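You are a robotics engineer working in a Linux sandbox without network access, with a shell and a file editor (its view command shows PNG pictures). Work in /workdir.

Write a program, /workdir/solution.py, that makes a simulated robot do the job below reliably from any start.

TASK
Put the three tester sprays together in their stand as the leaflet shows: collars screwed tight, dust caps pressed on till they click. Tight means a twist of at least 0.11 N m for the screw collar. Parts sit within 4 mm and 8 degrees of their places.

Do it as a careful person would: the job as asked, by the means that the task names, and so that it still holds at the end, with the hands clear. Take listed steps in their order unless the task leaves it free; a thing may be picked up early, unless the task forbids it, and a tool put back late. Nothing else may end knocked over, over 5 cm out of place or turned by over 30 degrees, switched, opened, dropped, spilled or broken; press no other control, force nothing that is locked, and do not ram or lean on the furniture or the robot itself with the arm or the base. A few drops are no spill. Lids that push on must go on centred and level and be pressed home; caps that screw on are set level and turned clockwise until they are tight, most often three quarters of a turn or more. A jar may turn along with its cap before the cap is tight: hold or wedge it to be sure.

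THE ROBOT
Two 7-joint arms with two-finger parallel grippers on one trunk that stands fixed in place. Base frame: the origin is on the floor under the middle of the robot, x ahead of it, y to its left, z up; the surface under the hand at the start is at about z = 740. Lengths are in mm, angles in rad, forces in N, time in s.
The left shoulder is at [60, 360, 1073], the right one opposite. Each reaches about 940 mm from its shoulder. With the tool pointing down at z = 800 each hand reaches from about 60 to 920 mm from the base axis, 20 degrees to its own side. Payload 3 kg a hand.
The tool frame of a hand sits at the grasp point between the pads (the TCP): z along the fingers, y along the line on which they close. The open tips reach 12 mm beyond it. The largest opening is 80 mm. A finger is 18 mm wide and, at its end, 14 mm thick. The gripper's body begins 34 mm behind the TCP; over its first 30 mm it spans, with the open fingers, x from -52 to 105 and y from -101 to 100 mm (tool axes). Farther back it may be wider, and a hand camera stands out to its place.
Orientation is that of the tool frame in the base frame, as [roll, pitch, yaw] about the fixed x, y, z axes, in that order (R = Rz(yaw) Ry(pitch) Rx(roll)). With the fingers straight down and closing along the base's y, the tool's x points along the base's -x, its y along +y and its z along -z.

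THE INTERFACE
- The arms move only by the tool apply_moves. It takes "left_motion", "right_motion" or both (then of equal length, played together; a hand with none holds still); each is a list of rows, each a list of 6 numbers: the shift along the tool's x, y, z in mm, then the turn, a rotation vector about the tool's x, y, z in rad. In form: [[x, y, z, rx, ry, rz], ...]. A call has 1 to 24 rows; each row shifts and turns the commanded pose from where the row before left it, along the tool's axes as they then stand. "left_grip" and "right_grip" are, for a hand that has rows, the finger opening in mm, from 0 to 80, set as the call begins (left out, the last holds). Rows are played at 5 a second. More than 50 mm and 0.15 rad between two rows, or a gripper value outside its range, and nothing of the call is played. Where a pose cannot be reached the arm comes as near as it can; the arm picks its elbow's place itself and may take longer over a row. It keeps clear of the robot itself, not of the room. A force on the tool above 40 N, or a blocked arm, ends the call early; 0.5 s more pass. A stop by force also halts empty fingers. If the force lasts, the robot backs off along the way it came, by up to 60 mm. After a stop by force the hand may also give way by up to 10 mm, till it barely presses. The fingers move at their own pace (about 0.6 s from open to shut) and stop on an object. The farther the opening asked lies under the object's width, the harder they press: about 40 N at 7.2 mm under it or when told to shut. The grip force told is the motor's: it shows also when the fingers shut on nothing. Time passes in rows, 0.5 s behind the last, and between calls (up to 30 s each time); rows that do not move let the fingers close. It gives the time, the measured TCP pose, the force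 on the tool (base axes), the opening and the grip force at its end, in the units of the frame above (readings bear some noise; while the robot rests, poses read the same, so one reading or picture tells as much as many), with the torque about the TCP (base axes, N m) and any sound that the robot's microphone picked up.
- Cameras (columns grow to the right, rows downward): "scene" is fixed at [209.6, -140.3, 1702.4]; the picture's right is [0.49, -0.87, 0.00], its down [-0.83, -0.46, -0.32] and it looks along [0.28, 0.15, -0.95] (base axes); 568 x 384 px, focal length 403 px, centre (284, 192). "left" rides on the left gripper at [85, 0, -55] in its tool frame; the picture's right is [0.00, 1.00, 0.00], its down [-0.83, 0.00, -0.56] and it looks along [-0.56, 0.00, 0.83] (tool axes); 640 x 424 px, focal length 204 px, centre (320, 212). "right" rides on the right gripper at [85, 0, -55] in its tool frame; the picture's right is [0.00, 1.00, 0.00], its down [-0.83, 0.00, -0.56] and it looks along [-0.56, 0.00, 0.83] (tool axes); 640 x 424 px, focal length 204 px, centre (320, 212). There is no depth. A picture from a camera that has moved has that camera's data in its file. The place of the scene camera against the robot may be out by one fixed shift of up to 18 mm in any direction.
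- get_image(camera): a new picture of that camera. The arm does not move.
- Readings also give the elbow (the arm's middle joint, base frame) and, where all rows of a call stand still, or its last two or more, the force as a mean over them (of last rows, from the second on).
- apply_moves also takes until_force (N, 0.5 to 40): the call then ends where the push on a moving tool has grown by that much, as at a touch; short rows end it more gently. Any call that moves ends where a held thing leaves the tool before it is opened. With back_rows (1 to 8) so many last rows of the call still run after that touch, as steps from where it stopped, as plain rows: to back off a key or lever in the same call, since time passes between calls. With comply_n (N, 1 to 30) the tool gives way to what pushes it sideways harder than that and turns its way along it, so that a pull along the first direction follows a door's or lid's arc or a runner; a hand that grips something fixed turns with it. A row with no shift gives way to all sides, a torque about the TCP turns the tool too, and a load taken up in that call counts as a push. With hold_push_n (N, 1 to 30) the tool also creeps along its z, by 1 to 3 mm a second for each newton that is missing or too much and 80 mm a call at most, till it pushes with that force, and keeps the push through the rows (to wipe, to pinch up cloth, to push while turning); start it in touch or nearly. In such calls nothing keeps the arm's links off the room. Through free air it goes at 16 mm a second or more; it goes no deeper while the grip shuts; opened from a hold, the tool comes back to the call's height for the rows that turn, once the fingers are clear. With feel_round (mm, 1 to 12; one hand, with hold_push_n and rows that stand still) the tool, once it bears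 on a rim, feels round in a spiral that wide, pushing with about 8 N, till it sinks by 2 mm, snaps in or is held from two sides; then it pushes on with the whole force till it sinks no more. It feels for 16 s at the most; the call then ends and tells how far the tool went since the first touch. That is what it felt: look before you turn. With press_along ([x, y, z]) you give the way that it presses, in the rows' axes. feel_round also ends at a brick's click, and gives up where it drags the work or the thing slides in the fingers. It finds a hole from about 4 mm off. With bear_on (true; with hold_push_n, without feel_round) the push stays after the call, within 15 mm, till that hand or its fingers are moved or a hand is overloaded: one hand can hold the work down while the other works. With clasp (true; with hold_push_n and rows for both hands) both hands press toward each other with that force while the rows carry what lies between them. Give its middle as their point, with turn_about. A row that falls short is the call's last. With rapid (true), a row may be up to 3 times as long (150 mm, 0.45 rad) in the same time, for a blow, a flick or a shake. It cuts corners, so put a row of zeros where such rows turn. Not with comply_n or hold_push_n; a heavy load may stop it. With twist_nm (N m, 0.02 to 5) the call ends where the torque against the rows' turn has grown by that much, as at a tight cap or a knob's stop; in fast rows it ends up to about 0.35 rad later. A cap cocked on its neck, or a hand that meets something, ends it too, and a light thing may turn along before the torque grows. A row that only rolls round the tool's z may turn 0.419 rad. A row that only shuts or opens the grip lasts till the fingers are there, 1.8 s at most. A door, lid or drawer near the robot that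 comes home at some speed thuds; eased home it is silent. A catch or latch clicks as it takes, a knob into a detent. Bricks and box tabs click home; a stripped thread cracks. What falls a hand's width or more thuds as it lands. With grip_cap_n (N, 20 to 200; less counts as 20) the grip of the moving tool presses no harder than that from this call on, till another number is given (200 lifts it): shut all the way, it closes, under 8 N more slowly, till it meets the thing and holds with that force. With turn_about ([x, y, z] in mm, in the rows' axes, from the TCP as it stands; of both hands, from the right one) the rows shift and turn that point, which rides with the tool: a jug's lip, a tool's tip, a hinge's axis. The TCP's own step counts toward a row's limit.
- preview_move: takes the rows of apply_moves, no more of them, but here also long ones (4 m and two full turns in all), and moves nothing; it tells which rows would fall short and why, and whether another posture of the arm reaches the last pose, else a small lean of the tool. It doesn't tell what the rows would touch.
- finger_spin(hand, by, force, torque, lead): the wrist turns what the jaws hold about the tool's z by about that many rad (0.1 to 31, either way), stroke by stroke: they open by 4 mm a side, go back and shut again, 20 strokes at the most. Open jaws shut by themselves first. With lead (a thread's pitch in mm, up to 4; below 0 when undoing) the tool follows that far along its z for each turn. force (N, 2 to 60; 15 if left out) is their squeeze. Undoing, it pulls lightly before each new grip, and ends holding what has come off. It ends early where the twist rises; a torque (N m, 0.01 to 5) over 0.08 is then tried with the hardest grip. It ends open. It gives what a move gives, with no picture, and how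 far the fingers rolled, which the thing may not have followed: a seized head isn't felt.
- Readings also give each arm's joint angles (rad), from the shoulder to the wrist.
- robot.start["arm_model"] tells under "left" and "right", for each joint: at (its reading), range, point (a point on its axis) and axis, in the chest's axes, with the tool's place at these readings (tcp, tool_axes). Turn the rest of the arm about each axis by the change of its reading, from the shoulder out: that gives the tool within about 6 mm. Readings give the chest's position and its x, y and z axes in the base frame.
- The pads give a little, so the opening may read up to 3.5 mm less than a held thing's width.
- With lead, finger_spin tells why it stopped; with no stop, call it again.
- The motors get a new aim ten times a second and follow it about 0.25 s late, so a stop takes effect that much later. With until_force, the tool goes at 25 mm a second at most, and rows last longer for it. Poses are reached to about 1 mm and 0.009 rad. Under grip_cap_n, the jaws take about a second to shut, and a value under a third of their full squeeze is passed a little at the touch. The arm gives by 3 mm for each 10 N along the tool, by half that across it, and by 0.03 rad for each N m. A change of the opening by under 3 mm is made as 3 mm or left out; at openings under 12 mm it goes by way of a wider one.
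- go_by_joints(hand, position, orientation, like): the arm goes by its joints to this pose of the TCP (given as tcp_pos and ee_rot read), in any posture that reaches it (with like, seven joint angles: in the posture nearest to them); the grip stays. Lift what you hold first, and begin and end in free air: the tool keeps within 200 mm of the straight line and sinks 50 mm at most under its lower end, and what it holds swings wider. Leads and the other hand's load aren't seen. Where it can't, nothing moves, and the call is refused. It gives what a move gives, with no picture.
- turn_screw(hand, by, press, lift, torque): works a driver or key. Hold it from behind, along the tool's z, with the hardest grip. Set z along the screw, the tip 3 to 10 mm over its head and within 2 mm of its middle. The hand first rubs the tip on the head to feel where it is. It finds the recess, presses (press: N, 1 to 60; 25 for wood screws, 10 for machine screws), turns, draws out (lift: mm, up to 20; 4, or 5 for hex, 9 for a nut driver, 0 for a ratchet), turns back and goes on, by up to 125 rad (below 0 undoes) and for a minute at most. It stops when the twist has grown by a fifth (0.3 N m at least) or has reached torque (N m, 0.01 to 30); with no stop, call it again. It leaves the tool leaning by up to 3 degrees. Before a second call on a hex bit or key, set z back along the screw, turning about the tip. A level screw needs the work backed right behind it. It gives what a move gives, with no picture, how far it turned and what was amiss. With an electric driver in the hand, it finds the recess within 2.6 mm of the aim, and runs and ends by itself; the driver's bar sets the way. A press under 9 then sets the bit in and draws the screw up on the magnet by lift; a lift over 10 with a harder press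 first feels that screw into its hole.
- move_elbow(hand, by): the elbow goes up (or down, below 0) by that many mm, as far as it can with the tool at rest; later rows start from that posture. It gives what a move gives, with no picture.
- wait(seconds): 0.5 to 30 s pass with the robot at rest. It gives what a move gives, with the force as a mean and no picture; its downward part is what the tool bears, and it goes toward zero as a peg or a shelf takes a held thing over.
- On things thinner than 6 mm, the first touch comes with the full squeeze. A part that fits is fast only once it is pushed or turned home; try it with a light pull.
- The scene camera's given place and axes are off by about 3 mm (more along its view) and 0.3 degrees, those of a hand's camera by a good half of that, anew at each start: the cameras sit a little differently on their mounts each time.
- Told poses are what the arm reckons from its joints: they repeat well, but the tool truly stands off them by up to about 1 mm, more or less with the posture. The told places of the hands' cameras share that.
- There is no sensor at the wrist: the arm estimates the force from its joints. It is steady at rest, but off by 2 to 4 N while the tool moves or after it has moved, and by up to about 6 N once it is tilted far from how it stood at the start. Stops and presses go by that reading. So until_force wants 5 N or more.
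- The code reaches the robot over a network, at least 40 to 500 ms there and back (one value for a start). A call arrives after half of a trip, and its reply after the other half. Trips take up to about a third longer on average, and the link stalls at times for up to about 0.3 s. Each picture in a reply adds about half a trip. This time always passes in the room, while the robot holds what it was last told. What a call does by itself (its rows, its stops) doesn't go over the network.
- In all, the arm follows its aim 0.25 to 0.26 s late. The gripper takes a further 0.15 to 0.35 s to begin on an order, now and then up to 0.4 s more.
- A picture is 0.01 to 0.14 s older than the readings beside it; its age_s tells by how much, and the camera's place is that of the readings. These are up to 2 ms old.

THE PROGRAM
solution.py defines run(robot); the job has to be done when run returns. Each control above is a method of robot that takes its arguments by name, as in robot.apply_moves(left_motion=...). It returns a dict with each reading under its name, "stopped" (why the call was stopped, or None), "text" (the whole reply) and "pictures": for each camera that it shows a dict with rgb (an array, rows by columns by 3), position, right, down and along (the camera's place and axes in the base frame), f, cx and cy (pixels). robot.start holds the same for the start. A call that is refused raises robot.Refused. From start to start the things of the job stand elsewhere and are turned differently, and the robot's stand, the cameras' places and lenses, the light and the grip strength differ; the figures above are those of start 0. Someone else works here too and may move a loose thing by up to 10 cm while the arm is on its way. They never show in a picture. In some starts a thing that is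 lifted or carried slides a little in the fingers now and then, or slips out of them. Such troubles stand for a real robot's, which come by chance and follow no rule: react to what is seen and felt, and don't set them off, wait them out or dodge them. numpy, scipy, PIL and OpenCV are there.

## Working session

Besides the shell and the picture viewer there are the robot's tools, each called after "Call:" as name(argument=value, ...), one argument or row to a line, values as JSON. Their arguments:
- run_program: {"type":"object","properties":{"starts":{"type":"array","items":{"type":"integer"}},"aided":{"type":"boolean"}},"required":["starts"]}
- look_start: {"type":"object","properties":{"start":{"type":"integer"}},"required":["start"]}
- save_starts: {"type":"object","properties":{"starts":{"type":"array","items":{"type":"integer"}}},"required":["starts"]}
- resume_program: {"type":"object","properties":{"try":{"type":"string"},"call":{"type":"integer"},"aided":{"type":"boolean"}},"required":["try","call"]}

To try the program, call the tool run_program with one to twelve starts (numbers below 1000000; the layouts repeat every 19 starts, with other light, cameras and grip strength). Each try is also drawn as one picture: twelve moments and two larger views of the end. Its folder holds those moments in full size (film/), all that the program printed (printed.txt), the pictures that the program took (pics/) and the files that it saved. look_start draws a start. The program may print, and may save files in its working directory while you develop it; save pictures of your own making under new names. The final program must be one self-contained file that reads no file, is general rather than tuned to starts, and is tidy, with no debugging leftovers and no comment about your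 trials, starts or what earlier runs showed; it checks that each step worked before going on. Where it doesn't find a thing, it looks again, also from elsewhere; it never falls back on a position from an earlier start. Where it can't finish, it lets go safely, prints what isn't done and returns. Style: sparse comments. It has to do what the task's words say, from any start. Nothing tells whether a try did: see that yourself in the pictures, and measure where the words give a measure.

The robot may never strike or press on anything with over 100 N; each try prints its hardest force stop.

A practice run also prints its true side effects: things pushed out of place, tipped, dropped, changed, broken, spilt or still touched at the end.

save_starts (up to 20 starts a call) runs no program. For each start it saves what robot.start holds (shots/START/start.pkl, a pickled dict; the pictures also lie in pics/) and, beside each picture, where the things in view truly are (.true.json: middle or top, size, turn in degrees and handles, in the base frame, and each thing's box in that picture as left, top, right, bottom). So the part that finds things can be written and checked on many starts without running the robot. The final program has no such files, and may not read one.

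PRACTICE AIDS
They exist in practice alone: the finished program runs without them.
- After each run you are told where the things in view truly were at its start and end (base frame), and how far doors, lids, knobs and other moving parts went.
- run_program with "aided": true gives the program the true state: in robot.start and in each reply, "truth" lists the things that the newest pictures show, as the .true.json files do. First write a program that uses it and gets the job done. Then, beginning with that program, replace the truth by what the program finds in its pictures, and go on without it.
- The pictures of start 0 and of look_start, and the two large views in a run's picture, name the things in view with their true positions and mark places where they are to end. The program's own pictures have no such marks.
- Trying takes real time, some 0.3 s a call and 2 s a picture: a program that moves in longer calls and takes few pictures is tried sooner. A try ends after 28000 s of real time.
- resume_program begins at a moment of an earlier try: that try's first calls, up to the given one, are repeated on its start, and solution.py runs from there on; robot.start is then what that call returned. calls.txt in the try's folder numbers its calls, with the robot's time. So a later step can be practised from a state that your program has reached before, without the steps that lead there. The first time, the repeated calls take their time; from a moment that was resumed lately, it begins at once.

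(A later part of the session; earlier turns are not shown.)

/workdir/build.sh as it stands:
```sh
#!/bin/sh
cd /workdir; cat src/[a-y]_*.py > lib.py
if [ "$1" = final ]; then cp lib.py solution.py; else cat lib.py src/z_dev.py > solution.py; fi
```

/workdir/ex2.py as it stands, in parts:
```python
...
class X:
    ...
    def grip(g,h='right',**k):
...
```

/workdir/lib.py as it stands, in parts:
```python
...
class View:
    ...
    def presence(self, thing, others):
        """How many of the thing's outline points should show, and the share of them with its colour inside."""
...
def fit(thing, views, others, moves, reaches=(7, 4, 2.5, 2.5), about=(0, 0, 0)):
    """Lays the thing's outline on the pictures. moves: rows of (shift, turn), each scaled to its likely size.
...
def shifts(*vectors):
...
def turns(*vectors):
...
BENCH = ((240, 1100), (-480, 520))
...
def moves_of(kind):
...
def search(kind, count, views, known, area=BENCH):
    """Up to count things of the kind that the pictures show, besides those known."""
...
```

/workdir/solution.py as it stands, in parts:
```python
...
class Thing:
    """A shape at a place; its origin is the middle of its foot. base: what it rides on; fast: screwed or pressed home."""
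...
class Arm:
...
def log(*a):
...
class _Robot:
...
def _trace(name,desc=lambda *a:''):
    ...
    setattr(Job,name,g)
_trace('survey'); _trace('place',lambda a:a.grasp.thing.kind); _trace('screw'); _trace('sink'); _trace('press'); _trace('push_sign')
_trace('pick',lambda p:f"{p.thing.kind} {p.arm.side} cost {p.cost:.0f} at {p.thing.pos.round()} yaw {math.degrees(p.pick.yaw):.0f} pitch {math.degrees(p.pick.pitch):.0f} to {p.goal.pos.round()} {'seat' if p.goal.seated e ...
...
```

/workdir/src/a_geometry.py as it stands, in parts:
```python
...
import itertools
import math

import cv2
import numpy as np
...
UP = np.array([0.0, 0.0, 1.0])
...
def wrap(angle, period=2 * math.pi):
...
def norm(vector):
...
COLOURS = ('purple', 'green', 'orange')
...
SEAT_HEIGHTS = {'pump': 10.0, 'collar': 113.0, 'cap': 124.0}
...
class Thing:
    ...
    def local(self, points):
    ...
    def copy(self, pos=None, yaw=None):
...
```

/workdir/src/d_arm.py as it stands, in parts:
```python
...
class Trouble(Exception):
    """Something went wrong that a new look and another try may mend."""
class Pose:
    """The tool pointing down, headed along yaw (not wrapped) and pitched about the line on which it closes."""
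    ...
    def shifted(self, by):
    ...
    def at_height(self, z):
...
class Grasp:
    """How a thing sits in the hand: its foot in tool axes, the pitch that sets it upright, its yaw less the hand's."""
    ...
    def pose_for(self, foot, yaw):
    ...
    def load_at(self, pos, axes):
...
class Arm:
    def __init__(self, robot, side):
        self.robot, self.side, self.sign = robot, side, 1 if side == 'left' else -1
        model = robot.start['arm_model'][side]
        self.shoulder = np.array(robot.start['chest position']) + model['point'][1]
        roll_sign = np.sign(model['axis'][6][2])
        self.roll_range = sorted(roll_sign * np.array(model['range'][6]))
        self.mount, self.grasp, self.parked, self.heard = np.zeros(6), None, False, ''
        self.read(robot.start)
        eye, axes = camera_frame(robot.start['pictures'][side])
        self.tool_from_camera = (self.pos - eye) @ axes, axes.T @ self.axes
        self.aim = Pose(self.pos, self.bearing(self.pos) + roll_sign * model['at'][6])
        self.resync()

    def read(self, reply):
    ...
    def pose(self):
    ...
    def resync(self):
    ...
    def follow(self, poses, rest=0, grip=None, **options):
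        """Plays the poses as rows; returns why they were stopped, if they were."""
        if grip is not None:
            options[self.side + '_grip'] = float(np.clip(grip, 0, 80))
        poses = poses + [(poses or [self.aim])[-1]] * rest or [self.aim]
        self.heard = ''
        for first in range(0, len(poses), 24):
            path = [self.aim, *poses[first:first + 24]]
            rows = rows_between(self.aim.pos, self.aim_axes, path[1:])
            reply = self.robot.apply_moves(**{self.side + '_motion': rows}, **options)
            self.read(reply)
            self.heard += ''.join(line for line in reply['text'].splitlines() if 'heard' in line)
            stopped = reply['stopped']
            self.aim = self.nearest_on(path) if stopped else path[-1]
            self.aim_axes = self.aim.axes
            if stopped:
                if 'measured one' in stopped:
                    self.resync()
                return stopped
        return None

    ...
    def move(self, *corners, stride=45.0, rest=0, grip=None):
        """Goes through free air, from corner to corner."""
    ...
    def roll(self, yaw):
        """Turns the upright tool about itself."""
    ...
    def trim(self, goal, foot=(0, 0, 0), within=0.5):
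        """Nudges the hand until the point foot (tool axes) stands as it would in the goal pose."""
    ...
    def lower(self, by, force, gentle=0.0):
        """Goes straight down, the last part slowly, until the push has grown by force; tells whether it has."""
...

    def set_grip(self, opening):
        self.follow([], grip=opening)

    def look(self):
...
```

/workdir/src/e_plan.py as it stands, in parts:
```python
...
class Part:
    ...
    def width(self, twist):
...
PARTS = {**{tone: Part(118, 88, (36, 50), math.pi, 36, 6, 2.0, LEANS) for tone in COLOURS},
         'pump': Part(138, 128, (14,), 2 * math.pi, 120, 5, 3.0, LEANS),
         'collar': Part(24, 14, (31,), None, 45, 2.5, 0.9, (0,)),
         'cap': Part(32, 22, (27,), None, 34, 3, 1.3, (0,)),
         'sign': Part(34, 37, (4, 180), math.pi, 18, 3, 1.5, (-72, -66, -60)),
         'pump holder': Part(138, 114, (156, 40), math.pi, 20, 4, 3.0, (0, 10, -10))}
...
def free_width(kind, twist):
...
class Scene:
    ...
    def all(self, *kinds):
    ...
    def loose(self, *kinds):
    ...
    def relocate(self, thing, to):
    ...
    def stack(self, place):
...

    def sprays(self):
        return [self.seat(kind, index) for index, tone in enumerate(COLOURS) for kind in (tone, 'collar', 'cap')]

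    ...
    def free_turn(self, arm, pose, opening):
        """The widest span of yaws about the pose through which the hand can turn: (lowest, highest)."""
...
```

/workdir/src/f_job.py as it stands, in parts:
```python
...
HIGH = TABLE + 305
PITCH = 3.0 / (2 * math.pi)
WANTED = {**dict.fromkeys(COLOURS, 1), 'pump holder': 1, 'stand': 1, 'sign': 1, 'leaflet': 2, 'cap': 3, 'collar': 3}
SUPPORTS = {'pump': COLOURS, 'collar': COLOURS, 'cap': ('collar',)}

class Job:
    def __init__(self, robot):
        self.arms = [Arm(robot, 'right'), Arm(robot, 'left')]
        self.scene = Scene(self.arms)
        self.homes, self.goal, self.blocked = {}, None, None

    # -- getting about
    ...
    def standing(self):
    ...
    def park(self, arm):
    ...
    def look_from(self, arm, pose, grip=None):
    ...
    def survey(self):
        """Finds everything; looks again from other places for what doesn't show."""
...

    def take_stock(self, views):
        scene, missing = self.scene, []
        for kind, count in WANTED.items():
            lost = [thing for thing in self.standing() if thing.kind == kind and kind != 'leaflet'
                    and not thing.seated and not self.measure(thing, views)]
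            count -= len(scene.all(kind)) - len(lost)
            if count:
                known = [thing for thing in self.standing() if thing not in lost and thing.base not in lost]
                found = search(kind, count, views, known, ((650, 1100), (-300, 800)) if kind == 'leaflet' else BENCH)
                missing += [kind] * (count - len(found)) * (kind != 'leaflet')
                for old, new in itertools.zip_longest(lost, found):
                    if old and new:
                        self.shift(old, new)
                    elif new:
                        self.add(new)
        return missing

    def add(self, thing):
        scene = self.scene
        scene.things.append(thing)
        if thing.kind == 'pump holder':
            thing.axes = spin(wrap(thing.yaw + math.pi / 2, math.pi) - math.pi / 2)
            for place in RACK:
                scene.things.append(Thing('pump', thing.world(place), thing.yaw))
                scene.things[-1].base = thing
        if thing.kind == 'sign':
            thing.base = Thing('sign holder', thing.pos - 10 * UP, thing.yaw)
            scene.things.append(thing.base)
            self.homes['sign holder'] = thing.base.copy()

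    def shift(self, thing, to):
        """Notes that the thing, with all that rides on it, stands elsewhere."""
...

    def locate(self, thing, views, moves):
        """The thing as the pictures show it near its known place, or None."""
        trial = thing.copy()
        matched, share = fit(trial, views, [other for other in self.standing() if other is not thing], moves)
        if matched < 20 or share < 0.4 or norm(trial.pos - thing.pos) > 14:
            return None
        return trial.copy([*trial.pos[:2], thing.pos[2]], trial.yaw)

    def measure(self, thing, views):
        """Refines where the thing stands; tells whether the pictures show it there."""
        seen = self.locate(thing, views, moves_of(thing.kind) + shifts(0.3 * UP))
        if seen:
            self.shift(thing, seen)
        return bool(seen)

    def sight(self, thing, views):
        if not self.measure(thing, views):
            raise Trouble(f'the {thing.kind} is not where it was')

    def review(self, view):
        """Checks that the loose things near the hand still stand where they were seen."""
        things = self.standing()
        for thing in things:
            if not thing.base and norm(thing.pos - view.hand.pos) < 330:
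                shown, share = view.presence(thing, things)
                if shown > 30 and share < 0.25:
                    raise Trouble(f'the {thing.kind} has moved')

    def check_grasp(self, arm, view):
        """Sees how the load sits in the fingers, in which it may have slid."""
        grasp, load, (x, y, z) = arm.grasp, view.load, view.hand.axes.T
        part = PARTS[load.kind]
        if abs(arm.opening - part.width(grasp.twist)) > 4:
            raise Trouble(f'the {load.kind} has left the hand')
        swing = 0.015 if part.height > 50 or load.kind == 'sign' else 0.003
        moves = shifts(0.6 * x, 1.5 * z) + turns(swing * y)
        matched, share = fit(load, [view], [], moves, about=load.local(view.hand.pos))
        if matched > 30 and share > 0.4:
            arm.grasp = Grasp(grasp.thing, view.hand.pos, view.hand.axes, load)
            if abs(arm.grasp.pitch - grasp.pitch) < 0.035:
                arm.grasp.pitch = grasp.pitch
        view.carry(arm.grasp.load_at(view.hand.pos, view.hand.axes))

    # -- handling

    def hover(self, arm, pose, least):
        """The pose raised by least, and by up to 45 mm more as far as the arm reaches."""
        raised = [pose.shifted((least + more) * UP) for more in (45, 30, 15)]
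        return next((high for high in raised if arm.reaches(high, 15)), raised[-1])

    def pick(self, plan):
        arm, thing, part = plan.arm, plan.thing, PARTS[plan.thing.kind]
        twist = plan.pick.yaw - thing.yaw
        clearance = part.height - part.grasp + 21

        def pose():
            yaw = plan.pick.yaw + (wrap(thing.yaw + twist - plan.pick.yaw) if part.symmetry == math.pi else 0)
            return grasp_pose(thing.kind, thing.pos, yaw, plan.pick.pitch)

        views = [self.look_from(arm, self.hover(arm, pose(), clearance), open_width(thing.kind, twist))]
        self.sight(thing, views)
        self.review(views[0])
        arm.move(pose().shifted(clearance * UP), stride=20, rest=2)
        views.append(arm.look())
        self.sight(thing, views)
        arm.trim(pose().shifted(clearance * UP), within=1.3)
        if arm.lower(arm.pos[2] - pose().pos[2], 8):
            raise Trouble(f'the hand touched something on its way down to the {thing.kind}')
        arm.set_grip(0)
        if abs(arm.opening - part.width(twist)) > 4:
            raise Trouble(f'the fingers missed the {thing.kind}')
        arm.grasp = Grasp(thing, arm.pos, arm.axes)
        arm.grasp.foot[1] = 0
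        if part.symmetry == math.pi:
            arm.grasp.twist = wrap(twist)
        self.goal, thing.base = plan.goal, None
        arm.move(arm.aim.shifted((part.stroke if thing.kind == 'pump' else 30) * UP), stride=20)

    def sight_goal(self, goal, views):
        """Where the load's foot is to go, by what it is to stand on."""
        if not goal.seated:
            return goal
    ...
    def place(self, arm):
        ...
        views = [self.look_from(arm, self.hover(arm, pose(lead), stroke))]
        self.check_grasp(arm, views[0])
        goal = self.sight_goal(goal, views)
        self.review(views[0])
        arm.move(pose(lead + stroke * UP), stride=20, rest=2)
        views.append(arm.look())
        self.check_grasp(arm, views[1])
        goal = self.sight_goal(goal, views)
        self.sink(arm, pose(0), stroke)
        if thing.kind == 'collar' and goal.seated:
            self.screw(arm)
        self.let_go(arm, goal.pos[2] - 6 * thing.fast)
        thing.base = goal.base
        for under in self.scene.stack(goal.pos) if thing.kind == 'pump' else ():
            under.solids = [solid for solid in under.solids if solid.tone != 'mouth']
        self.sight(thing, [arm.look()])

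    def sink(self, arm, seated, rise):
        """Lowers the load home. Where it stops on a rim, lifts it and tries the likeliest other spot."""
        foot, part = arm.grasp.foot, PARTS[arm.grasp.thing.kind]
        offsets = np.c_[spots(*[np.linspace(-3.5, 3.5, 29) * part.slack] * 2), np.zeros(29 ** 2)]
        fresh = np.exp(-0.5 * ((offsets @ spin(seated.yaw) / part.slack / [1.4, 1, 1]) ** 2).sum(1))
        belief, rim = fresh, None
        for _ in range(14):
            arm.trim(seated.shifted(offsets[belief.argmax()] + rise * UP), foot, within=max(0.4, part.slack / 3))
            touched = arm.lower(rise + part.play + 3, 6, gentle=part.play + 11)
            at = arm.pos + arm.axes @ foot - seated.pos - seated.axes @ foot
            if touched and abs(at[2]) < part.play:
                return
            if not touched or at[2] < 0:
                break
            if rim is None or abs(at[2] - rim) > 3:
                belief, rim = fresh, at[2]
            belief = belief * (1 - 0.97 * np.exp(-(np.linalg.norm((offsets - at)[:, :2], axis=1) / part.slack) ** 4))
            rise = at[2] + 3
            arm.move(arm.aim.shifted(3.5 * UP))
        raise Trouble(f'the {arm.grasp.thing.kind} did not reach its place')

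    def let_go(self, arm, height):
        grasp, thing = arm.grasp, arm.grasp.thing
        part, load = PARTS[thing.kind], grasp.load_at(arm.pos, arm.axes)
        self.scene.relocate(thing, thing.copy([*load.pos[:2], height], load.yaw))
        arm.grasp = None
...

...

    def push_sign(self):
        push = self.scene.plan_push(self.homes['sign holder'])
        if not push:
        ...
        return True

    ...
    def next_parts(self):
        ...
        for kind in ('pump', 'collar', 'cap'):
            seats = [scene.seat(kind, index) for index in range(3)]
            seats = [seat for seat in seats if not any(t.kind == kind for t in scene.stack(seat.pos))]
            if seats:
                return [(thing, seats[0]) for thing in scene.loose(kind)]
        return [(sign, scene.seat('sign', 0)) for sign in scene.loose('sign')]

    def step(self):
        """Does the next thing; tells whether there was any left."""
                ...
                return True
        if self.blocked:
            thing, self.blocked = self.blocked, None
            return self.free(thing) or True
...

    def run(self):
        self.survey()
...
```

```bash
cd /workdir && python3 - <<'EOF'
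import re
def sub(path, old, new, n=1):
    s=open(path).read(); assert s.count(old)>=1, (path, old[:60]); open(path,'w').write(s.replace(old,new,n))
A='src/d_arm.py'; P='src/e_plan.py'; J='src/f_job.py'
sub(A,"self.mount, self.grasp, self.parked, self.heard = np.zeros(6), None, False, ''","self.mount, self.grasp, self.parked, self.clicks = np.zeros(6), None, False, 0")
sub(A,"        self.heard = ''\n","")
sub(A,"""            self.heard += ''.join(line for line in reply['text'].splitlines() if 'heard' in line)
""","""            self.clicks += bool(re.search('heard.*(snap|click)', reply['text']))
""")
sub('src/a_geometry.py',"import math\n","import math\nimport re\n")
sub(A,"""    def set_grip(self, opening):""","""    def holds(self):
        return abs(self.opening - PARTS[self.grasp.thing.kind].width(self.grasp.twist)) < 4

    def set_grip(self, opening):""")
sub(P,"""    def sprays(self):""","""    def open_seats(self, kind):
        """The seats that are ready for a part of the kind."""
        if kind in COLOURS or kind == 'sign':
            return [self.seat(kind, COLOURS.index(kind) if kind in COLOURS else 0)]
        seats = [self.seat(kind, index) for index in range(3)] if kind in SEAT_HEIGHTS else []
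        return [seat for seat in seats if len(self.stack(seat.pos)) == 1 + list(SEAT_HEIGHTS).index(kind)]

    def settle(self, thing):
        \"\"\"Notes it if the thing stands in a seat.\"\"\"
        for seat in self.open_seats(thing.kind):
            if norm((thing.pos - seat.pos) * [1, 1, 0.4]) < 5:
                for under in self.stack(seat.pos):
                    under.solids = [solid for solid in under.solids if solid.tone != 'mouth']
                thing.base, thing.index = seat.base, seat.index

    def sprays(self):""")
s=open(J).read()
a=s.index("    def take_stock"); b=s.index("    def add(self")
s=s[:a]+'''    def take_stock(self, views):
        scene, missing = self.scene, []
        for kind, count in WANTED.items():
            lost = [thing for thing in self.standing() if thing.kind == kind and kind != 'leaflet'
                    and not thing.seated and not self.recognise(thing, views)]
            count -= len(scene.all(kind)) - len(lost)
            if count:
                known = [thing for thing in self.standing() if thing not in lost and thing.base not in lost]
                found = search(kind, count, views, known, ((650, 1100), (-300, 800)) if kind == 'leaflet' else BENCH)
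                missing += [kind] * (count - len(found)) * (kind != 'leaflet')
                for old, new in itertools.zip_longest(lost, found):
                    if old and new:
                        self.shift(old, new)
                        self.doubted.discard(old)
                    elif new:
                        self.add(new)
        return missing

    def recognise(self, thing, views):
        """Finds a known thing where it was last, or else in a seat that it may have fallen into."""
        if thing.kind == 'pump' and thing.base:
            return True
        for place in [thing, *self.scene.open_seats(thing.kind)]:
            seen = self.locate(thing, views, moves_of(thing.kind) + shifts(0.3 * UP), place)
            if seen:
                self.shift(thing, seen)
                self.scene.settle(thing)
                return True
        return False

'''+s[b:]
s=s.replace("""WANTED = {**dict.fromkeys(COLOURS, 1), 'pump holder': 1, 'stand': 1, 'sign': 1, 'leaflet': 2, 'cap': 3, 'collar': 3}""",
"""WANTED = {'stand': 1, **dict.fromkeys(COLOURS, 1), 'pump holder': 1, 'sign': 1, 'leaflet': 2, 'cap': 3, 'collar': 3,
          'pump': 3}""")
s=s.replace("""        self.homes, self.goal, self.blocked = {}, None, None
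""","""        self.homes, self.goal, self.blocked, self.doubted = {}, None, None, set()
""")
s=s.replace('''    def locate(self, thing, views, moves):
        """The thing as the pictures show it near its known place, or None."""
        trial = thing.copy()
        matched, share = fit(trial, views, [other for other in self.standing() if other is not thing], moves)
        if matched < 20 or share < 0.4 or norm(trial.pos - thing.pos) > 14:
            return None
        return trial.copy([*trial.pos[:2], thing.pos[2]], trial.yaw)
''','''    def locate(self, thing, views, moves, place=None):
        """The thing as the pictures show it near its known place, or near the one given; else None."""
        place = place or thing
        trial = place.copy()
        matched, share = fit(trial, views, [other for other in self.standing() if other is not thing], moves)
        if matched < 20 or share < 0.4 or norm(trial.pos - place.pos) > 14:
            return None
        return trial.copy([*trial.pos[:2], place.pos[2]], trial.yaw)
''')
a=s.index("    def measure(self"); b=s.index("    # -- handling")
s=s[:a]+'''    def sight(self, thing, views):
        """Refines where the thing stands."""
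        seen = self.locate(thing, views, moves_of(thing.kind) + shifts(0.3 * UP))
        if not seen:
            raise Trouble(f'the {thing.kind} is not where it was')
        self.shift(thing, seen)

    def review(self, view):
        """Checks that the loose things near the hand still stand where they were seen."""
        things = self.standing()
        for thing in things:
            if not thing.base and thing not in self.doubted and norm(thing.pos - view.hand.pos) < 330:
                shown, share = view.presence(thing, things)
                if shown > 30 and share < 0.22:
                    self.doubted.add(thing)
                    raise Trouble(f'the {thing.kind} seems to have moved')

    def check_grasp(self, arm, view):
        """Sees how the load sits in the fingers, in which it may have slid."""
        grasp, load, (x, y, z) = arm.grasp, view.load, view.hand.axes.T
        part = PARTS[load.kind]
        if not arm.holds():
            raise Trouble(f'the {load.kind} has left the hand')
        swing = 0.015 if part.height > 50 or load.kind == 'sign' else 0.003
        moves = shifts(0.6 * x, 1.5 * z) + turns(swing * y)
        matched, share = fit(load, [view], [], moves, about=load.local(view.hand.pos))
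        if matched > 30 and share > 0.4 and load.kind != 'pump':
            arm.grasp = Grasp(grasp.thing, view.hand.pos, view.hand.axes, load)
            if abs(arm.grasp.pitch - grasp.pitch) < 0.06:
                arm.grasp.pitch = grasp.pitch
        view.carry(arm.grasp.load_at(view.hand.pos, view.hand.axes))

'''+s[b:]
s=s.replace("    def pick(self, plan):\n","    def grip(self, plan):\n")
s=s.replace('''            arm.grasp.twist = wrap(twist)
        self.goal, thing.base = plan.goal, None
        arm.move(arm.aim.shifted((part.stroke if thing.kind == 'pump' else 30) * UP), stride=20)
''','''            arm.grasp.twist = wrap(twist)

    def pick(self, plan):
        self.grip(plan)
        self.goal, plan.thing.base = plan.goal, None
        plan.arm.move(plan.arm.aim.shifted((120 if plan.thing.kind == 'pump' else 30) * UP), stride=20)
''')
a=s.index("        self.sink(arm, pose(0), stroke)"); b=s.index("    def sink(")
s=s[:a]+'''        clicks = arm.clicks
        self.sink(arm, pose(0), stroke)
        thing.pos[2], thing.fast = goal.pos[2], thing.kind == 'cap' and arm.clicks > clicks
        if thing.kind == 'collar' and goal.seated:
            self.screw(arm)
        else:
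            self.let_go(arm)
        self.sight(thing, [arm.look()])
        self.scene.settle(thing)

'''+s[b:]
a=s.index("    def let_go("); b=s.index("    def push_sign(")
s=s[:a]+'''    def let_go(self, arm):
        grasp, thing = arm.grasp, arm.grasp.thing
        part, load = PARTS[thing.kind], grasp.load_at(arm.pos, arm.axes)
        self.scene.relocate(thing, thing.copy([*load.pos[:2], thing.pos[2]], load.yaw))
        arm.grasp = None
        arm.set_grip(free_width(thing.kind, grasp.twist))
        arm.move(arm.aim.shifted((part.height - part.grasp + 34) * UP), stride=20, rest=2)

    def screw(self, arm):
        """Turns the held collar clockwise, stroke by stroke, until it is tight, and lets go."""
        grasp, collar, start = arm.grasp, arm.grasp.thing, arm.pose
        top = self.scene.seat('collar', 0).pos[2]
        turned = (top - collar.pos[2]) / PITCH
        axis = grasp.load_at(start.pos, start.axes).pos + (0.8 + PITCH * turned) * UP
        low, high = self.scene.free_turn(arm, start.shifted(-6 * UP), 44)

        def stroke(angle):
            poses, done = [], 0
            while done < angle:
                done = min(angle, done + (0.14 if turned + done < 11.6 else 0.06))
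                poses.append(grasp.pose_for(axis - PITCH * min(turned + done, 14) * UP, arm.aim.yaw - done))
            return poses

        try:
            for _ in range(12):
                before = arm.aim.yaw
                stopped = arm.follow(stroke(before - low - WIND), twist_nm=0.3)
                turned += before - arm.aim.yaw
                arm.follow(stroke(WIND if stopped else 0), rest=3)
                wound = arm.torque
                arm.set_grip(44)
                if wound - arm.torque > 0.17:
                    collar.fast = True
                    # The bottle has wedged in its pocket: turn it straight again.
                    arm.set_grip(0)
                    return arm.move(Pose(arm.aim.pos + 0.5 * UP, arm.aim.yaw + 0.11), rest=1)
                turned += WIND * bool(stopped)
                arm.roll(high)
                arm.trim(grasp.pose_for(axis - PITCH * min(turned, 14) * UP, high), grasp.foot, within=0.8)
                arm.set_grip(0)
                if turned > 20:
                    break
            raise Trouble('the collar does not get tight')
        finally:
            collar.pos[2] = top - min(PITCH * turned, 6)
            self.let_go(arm)

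    def tighten(self, collar):
        plan = self.scene.plan(collar, collar)
        if not plan:
            raise Trouble('no way to reach a loose collar')
        self.grip(plan)
        self.screw(plan.arm)

    def press(self, cap):
        """Presses the cap on with the shut fingertips until it clicks."""
        arm = min(self.arms, key=lambda arm: norm(arm.pos - cap.pos))
        if norm(arm.pos - cap.pos) > 90:
            plan = self.scene.plan(cap, cap)
            if not plan:
                raise Trouble('no way to reach a loose cap')
            arm = plan.arm
            self.sight(cap, [self.look_from(arm, plan.pick.shifted(44 * UP), 40)])
        above, clicks = Pose(cap.pos + 52 * UP, arm.aim.yaw), arm.clicks
        arm.set_grip(0)
        arm.move(above, stride=15, rest=1)
        for force in (18, 28):
            touched = arm.lower(22, force, gentle=18)
            down = touched and arm.pos[2] < cap.pos[2] + 47
            arm.move(above, stride=10)
            if arm.clicks > clicks:
                break
        cap.fast = arm.clicks > clicks or down
        if not cap.fast:
            raise Trouble('the cap did not click')

    def carry(self, plan):
        self.pick(plan)
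        self.place(plan.arm)

'''+s[b:]
s=s.replace("PITCH = 3.0 / (2 * math.pi)\n","PITCH = 3.0 / (2 * math.pi)\nWIND = 0.25\n")
s=s.replace('''            seats = [scene.seat(kind, index) for index in range(3)]
            seats = [seat for seat in seats if not any(t.kind == kind for t in scene.stack(seat.pos))]
            if seats:
                return [(thing, seats[0]) for thing in scene.loose(kind)]
''','''            if scene.loose(kind):
                return [(thing, scene.open_seats(kind)[0]) for thing in scene.loose(kind)]
''')
s=s.replace('''        if self.blocked:
''','''        for thing in scene.all('collar', 'cap'):
            if thing.seated and not thing.fast:
                (self.tighten if thing.kind == 'collar' else self.press)(thing)
                return True
        if self.blocked:
''')
a=s.index("    def run(self):")
s=s[:a]+'''    def withdraw(self):
        """Takes the hands up and clear of whatever they were at."""
        for arm in self.arms:
            if not arm.parked:
                arm.resync()
                if not (arm.grasp and arm.holds()):
                    arm.grasp = None
                    arm.set_grip(arm.opening + 12)
                arm.move(arm.aim.at_height(max(HIGH, arm.pos[2])), stride=20, rest=1)

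    def work(self):
        """Works through the steps, looking anew after each trouble."""
        steps = iter(range(70))
        for attempt in range(10):
            try:
                if attempt:
                    self.withdraw()
                self.survey()
                for _ in steps:
                    if not self.step():
                        break
                return
            except Trouble as trouble:
                print(f'Trouble: {trouble}.')

    def undone(self):
        scene = self.scene
        counts = {kind: count - sum(t.seated and (t.fast or kind not in ('collar', 'cap')) for t in scene.all(kind))
                  for kind, count in WANTED.items() if kind in PARTS and kind != 'pump holder'}
        return [f'{count} x {kind}' for kind, count in counts.items() if count]

    def run(self):
        self.work()
        self.withdraw()
        for arm in self.arms:
            self.park(arm)
        print('Not done: ' + ', '.join(self.undone()) if self.undone() else 'All parts are in place.')


def run(robot):
    Job(robot).run()
'''
open(J,'w').write(s)
EOF
grep -n "measure(" src/*.py; grep -n "^PARTS\|^class Part" src/*.py
```

```text
src/f_job.py:90:                    and not thing.seated and not self.measure(thing, views)]
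src/f_job.py:132:    def measure(self, thing, views):
src/f_job.py:140:        if not self.measure(thing, views):
src/e_plan.py:57:class Part:
src/e_plan.py:73:PARTS = {**{tone: Part(118, 88, (36, 50), math.pi, 36, 6, 2.0, LEANS) for tone in COLOURS},  File "<stdin>", line 15
    sub(P,"""    def sprays(self):""","""    def open_seats(self, kind):
                                      ^^^^^^^^^^^^^^^^^^^^^^^^^^^^^^^^^^
SyntaxError: invalid syntax. Perhaps you forgot a comma?
```

```bash
cd /workdir && cat > ed.py <<'EOF'
def sub(path, old, new, n=1):
    path='src/'+{'A':'a_geometry','V':'b_vision','S':'c_search','R':'d_arm','P':'e_plan','J':'f_job','Z':'z_dev'}[path]+'.py'
    s=open(path).read(); assert s.count(old)>=1, (path, old[:70]); open(path,'w').write(s.replace(old,new,n))
def between(path, start, end, new):
    path='src/'+{'A':'a_geometry','V':'b_vision','S':'c_search','R':'d_arm','P':'e_plan','J':'f_job','Z':'z_dev'}[path]+'.py'
    s=open(path).read(); a=s.index(start); b=s.index(end,a) if end else len(s); open(path,'w').write(s[:a]+new+s[b:])
EOF
python3 - <<'EOF'
from ed import *
sub('R',"self.mount, self.grasp, self.parked, self.heard = np.zeros(6), None, False, ''","self.mount, self.grasp, self.parked, self.clicks = np.zeros(6), None, False, 0")
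sub('R',"        self.heard = ''\n","")
sub('R',"""            self.heard += ''.join(line for line in reply['text'].splitlines() if 'heard' in line)
""","""            self.clicks += bool(re.search('heard.*(snap|click)', reply['text']))
""")
sub('A',"import math\n","import math\nimport re\n")
sub('R',"""    def set_grip(self, opening):""","""    def holds(self):
        return abs(self.opening - PARTS[self.grasp.thing.kind].width(self.grasp.twist)) < 4

    def set_grip(self, opening):""")
sub('P','''    def sprays(self):''','''    def open_seats(self, kind):
        """The seats that are ready for a part of the kind."""
        if kind in COLOURS or kind == 'sign':
            return [self.seat(kind, COLOURS.index(kind) if kind in COLOURS else 0)]
        seats = [self.seat(kind, index) for index in range(3)] if kind in SEAT_HEIGHTS else []
        return [seat for seat in seats if len(self.stack(seat.pos)) == 1 + list(SEAT_HEIGHTS).index(kind)]

    def settle(self, thing):
        """Notes it if the thing stands in a seat."""
        for seat in self.open_seats(thing.kind):
            if norm((thing.pos - seat.pos) * [1, 1, 0.4]) < 5:
                for under in self.stack(seat.pos):
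                    under.solids = [solid for solid in under.solids if solid.tone != 'mouth']
                thing.base, thing.index = seat.base, seat.index

    def sprays(self):''')
between('J',"    def take_stock","    def add(self",'''    def take_stock(self, views):
        scene, missing = self.scene, []
        for kind, count in WANTED.items():
            lost = [thing for thing in self.standing() if thing.kind == kind and kind != 'leaflet'
                    and not thing.seated and not self.recognise(thing, views)]
            count -= len(scene.all(kind)) - len(lost)
            if count:
                known = [thing for thing in self.standing() if thing not in lost and thing.base not in lost]
                found = search(kind, count, views, known, ((650, 1100), (-300, 800)) if kind == 'leaflet' else BENCH)
                missing += [kind] * (count - len(found)) * (kind != 'leaflet')
                for old, new in itertools.zip_longest(lost, found):
                    if old and new:
                        self.shift(old, new)
                        self.doubted.discard(old)
                    elif new:
                        self.add(new)
        return missing

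    def recognise(self, thing, views):
        """Finds a known thing where it was last, or else in a seat that it may have fallen into."""
        if thing.kind == 'pump' and thing.base:
            return True
        for place in [thing, *self.scene.open_seats(thing.kind)]:
            seen = self.locate(thing, views, moves_of(thing.kind) + shifts(0.3 * UP), place)
            if seen:
                self.shift(thing, seen)
                self.scene.settle(thing)
                return True
        return False

''')
sub('J',"""WANTED = {**dict.fromkeys(COLOURS, 1), 'pump holder': 1, 'stand': 1, 'sign': 1, 'leaflet': 2, 'cap': 3, 'collar': 3}""",
"""WANTED = {**dict.fromkeys(COLOURS, 1), 'pump holder': 1, 'stand': 1, 'sign': 1, 'leaflet': 2, 'cap': 3, 'collar': 3,
          'pump': 3}""")
sub('J',"""        self.homes, self.goal, self.blocked = {}, None, None
""","""        self.homes, self.goal, self.blocked, self.doubted = {}, None, None, set()
""")
between('J',"    def locate(self","    # -- handling",'''    def locate(self, thing, views, moves, place=None):
        """The thing as the pictures show it near its known place, or near the one given; else None."""
        place = place or thing
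        trial = place.copy()
        matched, share = fit(trial, views, [other for other in self.standing() if other is not thing], moves)
        if matched < 20 or share < 0.4 or norm(trial.pos - place.pos) > 14:
            return None
        return trial.copy([*trial.pos[:2], place.pos[2]], trial.yaw)

    def sight(self, thing, views):
        """Refines where the thing stands."""
        seen = self.locate(thing, views, moves_of(thing.kind) + shifts(0.3 * UP))
        if not seen:
            raise Trouble(f'the {thing.kind} is not where it was')
        self.shift(thing, seen)

    def review(self, view):
        """Checks that the loose things near the hand still stand where they were seen."""
        things = self.standing()
        for thing in things:
            if not thing.base and thing not in self.doubted and norm(thing.pos - view.hand.pos) < 330:
                shown, share = view.presence(thing, things)
                if shown > 30 and share < 0.22:
                    self.doubted.add(thing)
                    raise Trouble(f'the {thing.kind} seems to have moved')

    def check_grasp(self, arm, view):
        """Sees how the load sits in the fingers, in which it may have slid."""
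        grasp, load, (x, y, z) = arm.grasp, view.load, view.hand.axes.T
        part = PARTS[load.kind]
        if not arm.holds():
            raise Trouble(f'the {load.kind} has left the hand')
        swing = 0.015 if part.height > 50 or load.kind == 'sign' else 0.003
        moves = shifts(0.6 * x, 1.5 * z) + turns(swing * y)
        matched, share = fit(load, [view], [], moves, about=load.local(view.hand.pos))
        if matched > 30 and share > 0.4 and load.kind != 'pump':
            arm.grasp = Grasp(grasp.thing, view.hand.pos, view.hand.axes, load)
            if abs(arm.grasp.pitch - grasp.pitch) < 0.06:
                arm.grasp.pitch = grasp.pitch
        view.carry(arm.grasp.load_at(view.hand.pos, view.hand.axes))

''')
sub('J',"    def pick(self, plan):\n","    def grip(self, plan):\n")
sub('J','''            arm.grasp.twist = wrap(twist)
        self.goal, thing.base = plan.goal, None
        arm.move(arm.aim.shifted((part.stroke if thing.kind == 'pump' else 30) * UP), stride=20)
''','''            arm.grasp.twist = wrap(twist)

    def pick(self, plan):
        self.grip(plan)
        self.goal, plan.thing.base = plan.goal, None
        plan.arm.move(plan.arm.aim.shifted((120 if plan.thing.kind == 'pump' else 30) * UP), stride=20)
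''')
between('J',"        self.sink(arm, pose(0), stroke)","    def sink(",'''        clicks = arm.clicks
        self.sink(arm, pose(0), stroke)
        thing.pos[2], thing.fast = goal.pos[2], thing.kind == 'cap' and arm.clicks > clicks
        if thing.kind == 'collar' and goal.seated:
            self.screw(arm)
        else:
            self.let_go(arm)
        self.sight(thing, [arm.look()])
        self.scene.settle(thing)

''')
between('J',"    def let_go(","    def push_sign(",'''    def let_go(self, arm):
        grasp, thing = arm.grasp, arm.grasp.thing
        part, load = PARTS[thing.kind], grasp.load_at(arm.pos, arm.axes)
        self.scene.relocate(thing, thing.copy([*load.pos[:2], thing.pos[2]], load.yaw))
        arm.grasp = None
        arm.set_grip(free_width(thing.kind, grasp.twist))
        arm.move(arm.aim.shifted((part.height - part.grasp + 34) * UP), stride=20, rest=2)

    def screw(self, arm):
        """Turns the held collar clockwise, stroke by stroke, until it is tight, and lets go."""
        grasp, collar, start = arm.grasp, arm.grasp.thing, arm.pose
        top = self.scene.seat('collar', 0).pos[2]
        turned = (top - collar.pos[2]) / PITCH
        axis = grasp.load_at(start.pos, start.axes).pos + (0.8 + PITCH * turned) * UP
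        low, high = self.scene.free_turn(arm, start.shifted(-6 * UP), 44)

        def pose(angle, yaw):
            return grasp.pose_for(axis - PITCH * min(angle, 14) * UP, yaw)

        def stroke(angle):
            poses, done = [], 0
            while done < angle:
                done = min(angle, done + (0.14 if turned + done < 11.6 else 0.06))
                poses.append(pose(turned + done, arm.aim.yaw - done))
            return poses

        try:
            for _ in range(12):
                before = arm.aim.yaw
                stopped = arm.follow(stroke(before - low - WIND), twist_nm=0.3)
                turned += before - arm.aim.yaw
                arm.follow(stroke(WIND * bool(stopped)), rest=3)
                turned += WIND * bool(stopped)
                wound = arm.torque
                arm.set_grip(44)
                if wound - arm.torque > 0.17:
                    collar.fast = True
                    # The bottle has wedged in its pocket: turn it straight again.
                    arm.set_grip(0)
                    return arm.move(Pose(arm.aim.pos + 0.5 * UP, arm.aim.yaw + 0.11), rest=1)
                if turned > 20:
                    break
                arm.roll(high)
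                arm.trim(pose(turned, high), grasp.foot, within=0.8)
                arm.set_grip(0)
            raise Trouble('the collar does not get tight')
        finally:
            collar.pos[2] = top - min(PITCH * turned, 6)
            self.let_go(arm)

    def tighten(self, collar):
        plan = self.scene.plan(collar, collar)
        if not plan:
            raise Trouble('no way to reach a loose collar')
        self.grip(plan)
        self.screw(plan.arm)

    def press(self, cap):
        """Presses the cap on with the shut fingertips until it clicks."""
        arm = min(self.arms, key=lambda arm: norm(arm.pos - cap.pos))
        if norm(arm.pos - cap.pos) > 90:
            plan = self.scene.plan(cap, cap)
            if not plan:
                raise Trouble('no way to reach a loose cap')
            arm = plan.arm
            self.sight(cap, [self.look_from(arm, plan.pick.shifted(44 * UP), 40)])
        above, clicks = Pose(cap.pos + 52 * UP, arm.aim.yaw), arm.clicks
        arm.set_grip(0)
        arm.move(above, stride=15, rest=1)
        for force in (18, 28):
            touched = arm.lower(22, force, gentle=18)
            down = touched and arm.pos[2] < cap.pos[2] + 47
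            arm.move(above, stride=10)
            if arm.clicks > clicks:
                break
        cap.fast = arm.clicks > clicks or down
        if not cap.fast:
            raise Trouble('the cap did not click')

    def carry(self, plan):
        self.pick(plan)
        self.place(plan.arm)

''')
sub('J',"PITCH = 3.0 / (2 * math.pi)\n","PITCH = 3.0 / (2 * math.pi)\nWIND = 0.25\n")
sub('J','''            seats = [scene.seat(kind, index) for index in range(3)]
            seats = [seat for seat in seats if not any(t.kind == kind for t in scene.stack(seat.pos))]
            if seats:
                return [(thing, seats[0]) for thing in scene.loose(kind)]
''','''            if scene.loose(kind):
                return [(thing, scene.open_seats(kind)[0]) for thing in scene.loose(kind)]
''')
sub('J','''        if self.blocked:
''','''        for thing in scene.all('collar', 'cap'):
            if thing.seated and not thing.fast:
                (self.tighten if thing.kind == 'collar' else self.press)(thing)
                return True
        if self.blocked:
''')
between('J',"    def run(self):",None,'''    def withdraw(self):
        """Takes the hands up and clear of whatever they were at."""
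        for arm in self.arms:
            if not arm.parked:
                arm.resync()
                if not (arm.grasp and arm.holds()):
                    arm.grasp = None
                    arm.set_grip(arm.opening + 12)
                arm.move(arm.aim.at_height(max(HIGH, arm.pos[2])), stride=20, rest=1)

    def work(self):
        """Works through the steps, looking anew after each trouble."""
        steps = iter(range(70))
        for attempt in range(TRIES):
            try:
                if attempt:
                    self.withdraw()
                self.survey()
                for _ in steps:
                    if not self.step():
                        break
                return
            except Trouble as trouble:
                print(f'Trouble: {trouble}.')

    def undone(self):
        scene = self.scene
        counts = {kind: count - sum(t.seated and (t.fast or kind not in ('collar', 'cap')) for t in scene.all(kind))
                  for kind, count in WANTED.items() if kind in PARTS and kind != 'pump holder'}
        return [f'{count} x {kind}' for kind, count in counts.items() if count]

    def run(self):
        self.work()
        self.withdraw()
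        for arm in self.arms:
            self.park(arm)
        print('Not done: ' + ', '.join(self.undone()) if self.undone() else 'All parts are in place.')


def run(robot):
    Job(robot).run()
''')
sub('J',"WIND = 0.25\n","WIND = 0.25\nTRIES = 10\n")
# dev: state dumps and resume
sub('Z',"_trace('survey');","_trace('survey'); _trace('tighten'); _trace('withdraw');")
between('Z',"def run(robot):",None,'''TRIES=4
def _dump(j):
    T=j.scene.things; ix=lambda t: None if t is None else T.index(t)
    th=lambda t: None if t is None else (t.kind,t.pos.tolist(),t.axes.tolist(),ix(t.base),t.index,bool(t.fast),len(t.solids))
    return dict(things=[th(t) for t in T],clutter=j.scene.clutter.astype(np.int16).tolist(),homes={k:th(t) for k,t in j.homes.items()},goal=th(j.goal),blocked=ix(j.blocked),
        arms=[dict(mount=a.mount.tolist(),parked=a.parked,tfc=[x.tolist() for x in a.tool_from_camera],aim=(a.aim.pos.tolist(),a.aim.yaw,a.aim.pitch),shoulder=a.shoulder.tolist(),rr=[float(x) for x in a.roll_range],
        grasp=a.grasp and (ix(a.grasp.thing),a.grasp.foot.tolist(),a.grasp.pitch,a.grasp.twist)) for a in j.arms],n=_S['n'])
def _restore(robot,d):
    def init(a,robot,side):
        e=d['arms'][side=='left']; a.robot,a.side,a.sign=robot,side,1 if side=='left' else -1
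        a.shoulder,a.roll_range,a.mount,a.parked,a.clicks,a.grasp=np.array(e['shoulder']),e['rr'],np.array(e['mount']),e['parked'],0,None
        a.tool_from_camera=[np.array(x) for x in e['tfc']]; a.read(robot.start if side+'_tcp_pos' in robot.start else robot.wait(seconds=0.5)); a.aim=Pose(*e['aim']); a.aim_axes=a.aim.axes
    Arm.__init__=init; j=Job(robot); T=j.scene.things
    def mk(e):
        t=Thing(e[0],e[1],axes=np.array(e[2])); t.index,t.fast=e[4],e[5]; t.solids=t.solids[:e[6]]; return t
    T+=[mk(e) for e in d['things']]
    for t,e in zip(T,d['things']): t.base=None if e[3] is None else T[e[3]]
    j.scene.clutter=np.array(d['clutter'],float).reshape(-1,3); j.homes={k:mk(e) for k,e in d['homes'].items()}; j.blocked=None if d['blocked'] is None else T[d['blocked']]
    if d['goal']: j.goal=mk(d['goal']); j.goal.base=None if d['goal'][3] is None else T[d['goal'][3]]
    for a,e in zip(j.arms,d['arms']):
        if e['grasp']: g=a.grasp=Grasp(T[e['grasp'][0]],a.pos,a.axes); g.foot,g.pitch,g.twist=np.array(e['grasp'][1]),*e['grasp'][2:]
    _S['n']=d['n']; return j
def _saving(name):
    f=getattr(Job,name)
    def g(self,*a,**k):
        open(f"state{_S['n']:03d}{name[0]}.json",'w').write(__import__('json').dumps(_dump(self),default=float)); return f(self,*a,**k)
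    setattr(Job,name,g)
_saving('step'); _saving('withdraw')
RESUME=None
def run(robot):
    robot=_Robot(robot)
    job=_S['job']=_restore(robot,RESUME) if RESUME else Job(robot)
    if RESUME:
        survey=job.survey
        def first():
            job.survey=survey
            if RESUME.get('trouble'): raise Trouble('resumed')
        job.survey=first
    try: job.run()
    except Exception: log(_tb.format_exc()); print(_tb.format_exc().splitlines()[-1][:200])
    log('END real %.0f'%(_time.time()-_S['t0']))
''')
EOF
cat > res.py <<'EOF'
# res.py state.json : dev build that resumes from a saved state
import sys,json,os
os.system('./build.sh'); d=json.load(open(sys.argv[1])); d['trouble']=sys.argv[1].endswith('w.json')
s=open('solution.py').read().replace('RESUME=None\n','RESUME='+repr(d)+'\n'); open('solution.py','w').write(s); print('call',d['n'])
EOF
./build.sh; python3 -c "import solution"; rm -f log.txt; python3 -m pyflakes solution.py 2>&1 | head; sed -n '/def step/,/def withdraw/p' src/f_job.py
```

```text
python3.13: No module named pyflakes
    def step(self):
        """Does the next thing; tells whether there was any left."""
        scene = self.scene
        for arm in self.arms:
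            if arm.grasp:
                self.place(arm)
                return True
        for thing in scene.all('collar', 'cap'):
            if thing.seated and not thing.fast:
                (self.tighten if thing.kind == 'collar' else self.press)(thing)
                return True
        if self.blocked:
            thing, self.blocked = self.blocked, None
            return self.free(thing) or True
        if 'pump holder' in self.homes:
            plan = scene.plan(scene.one('pump holder'), self.homes['pump holder'])
            if plan:
                self.carry(plan)
                del self.homes['pump holder']
                return True
        if scene.loose(*COLOURS):
            if any(scene.awkward(thing) and self.free(thing) for thing in scene.loose('collar', 'cap')):
                return True
        parts = self.next_parts()
        if not parts:
            return False
        plans = [plan for plan in (scene.plan(thing, seat) for thing, seat in parts) if plan]
        plan = min(plans, key=lambda plan: plan.cost, default=None)
        if not plan or plan.cost > 1.5 * EASY:
            thing = plan.thing if plan else parts[0][0]
            if self.push_sign() if thing.kind == 'sign' else thing.kind != 'pump' and self.free(thing):
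                return True
        if not plan:
            raise Trouble(f'no way to take the {parts[0][0].kind} to its place')
        self.carry(plan)
        return True

    def withdraw(self):
```

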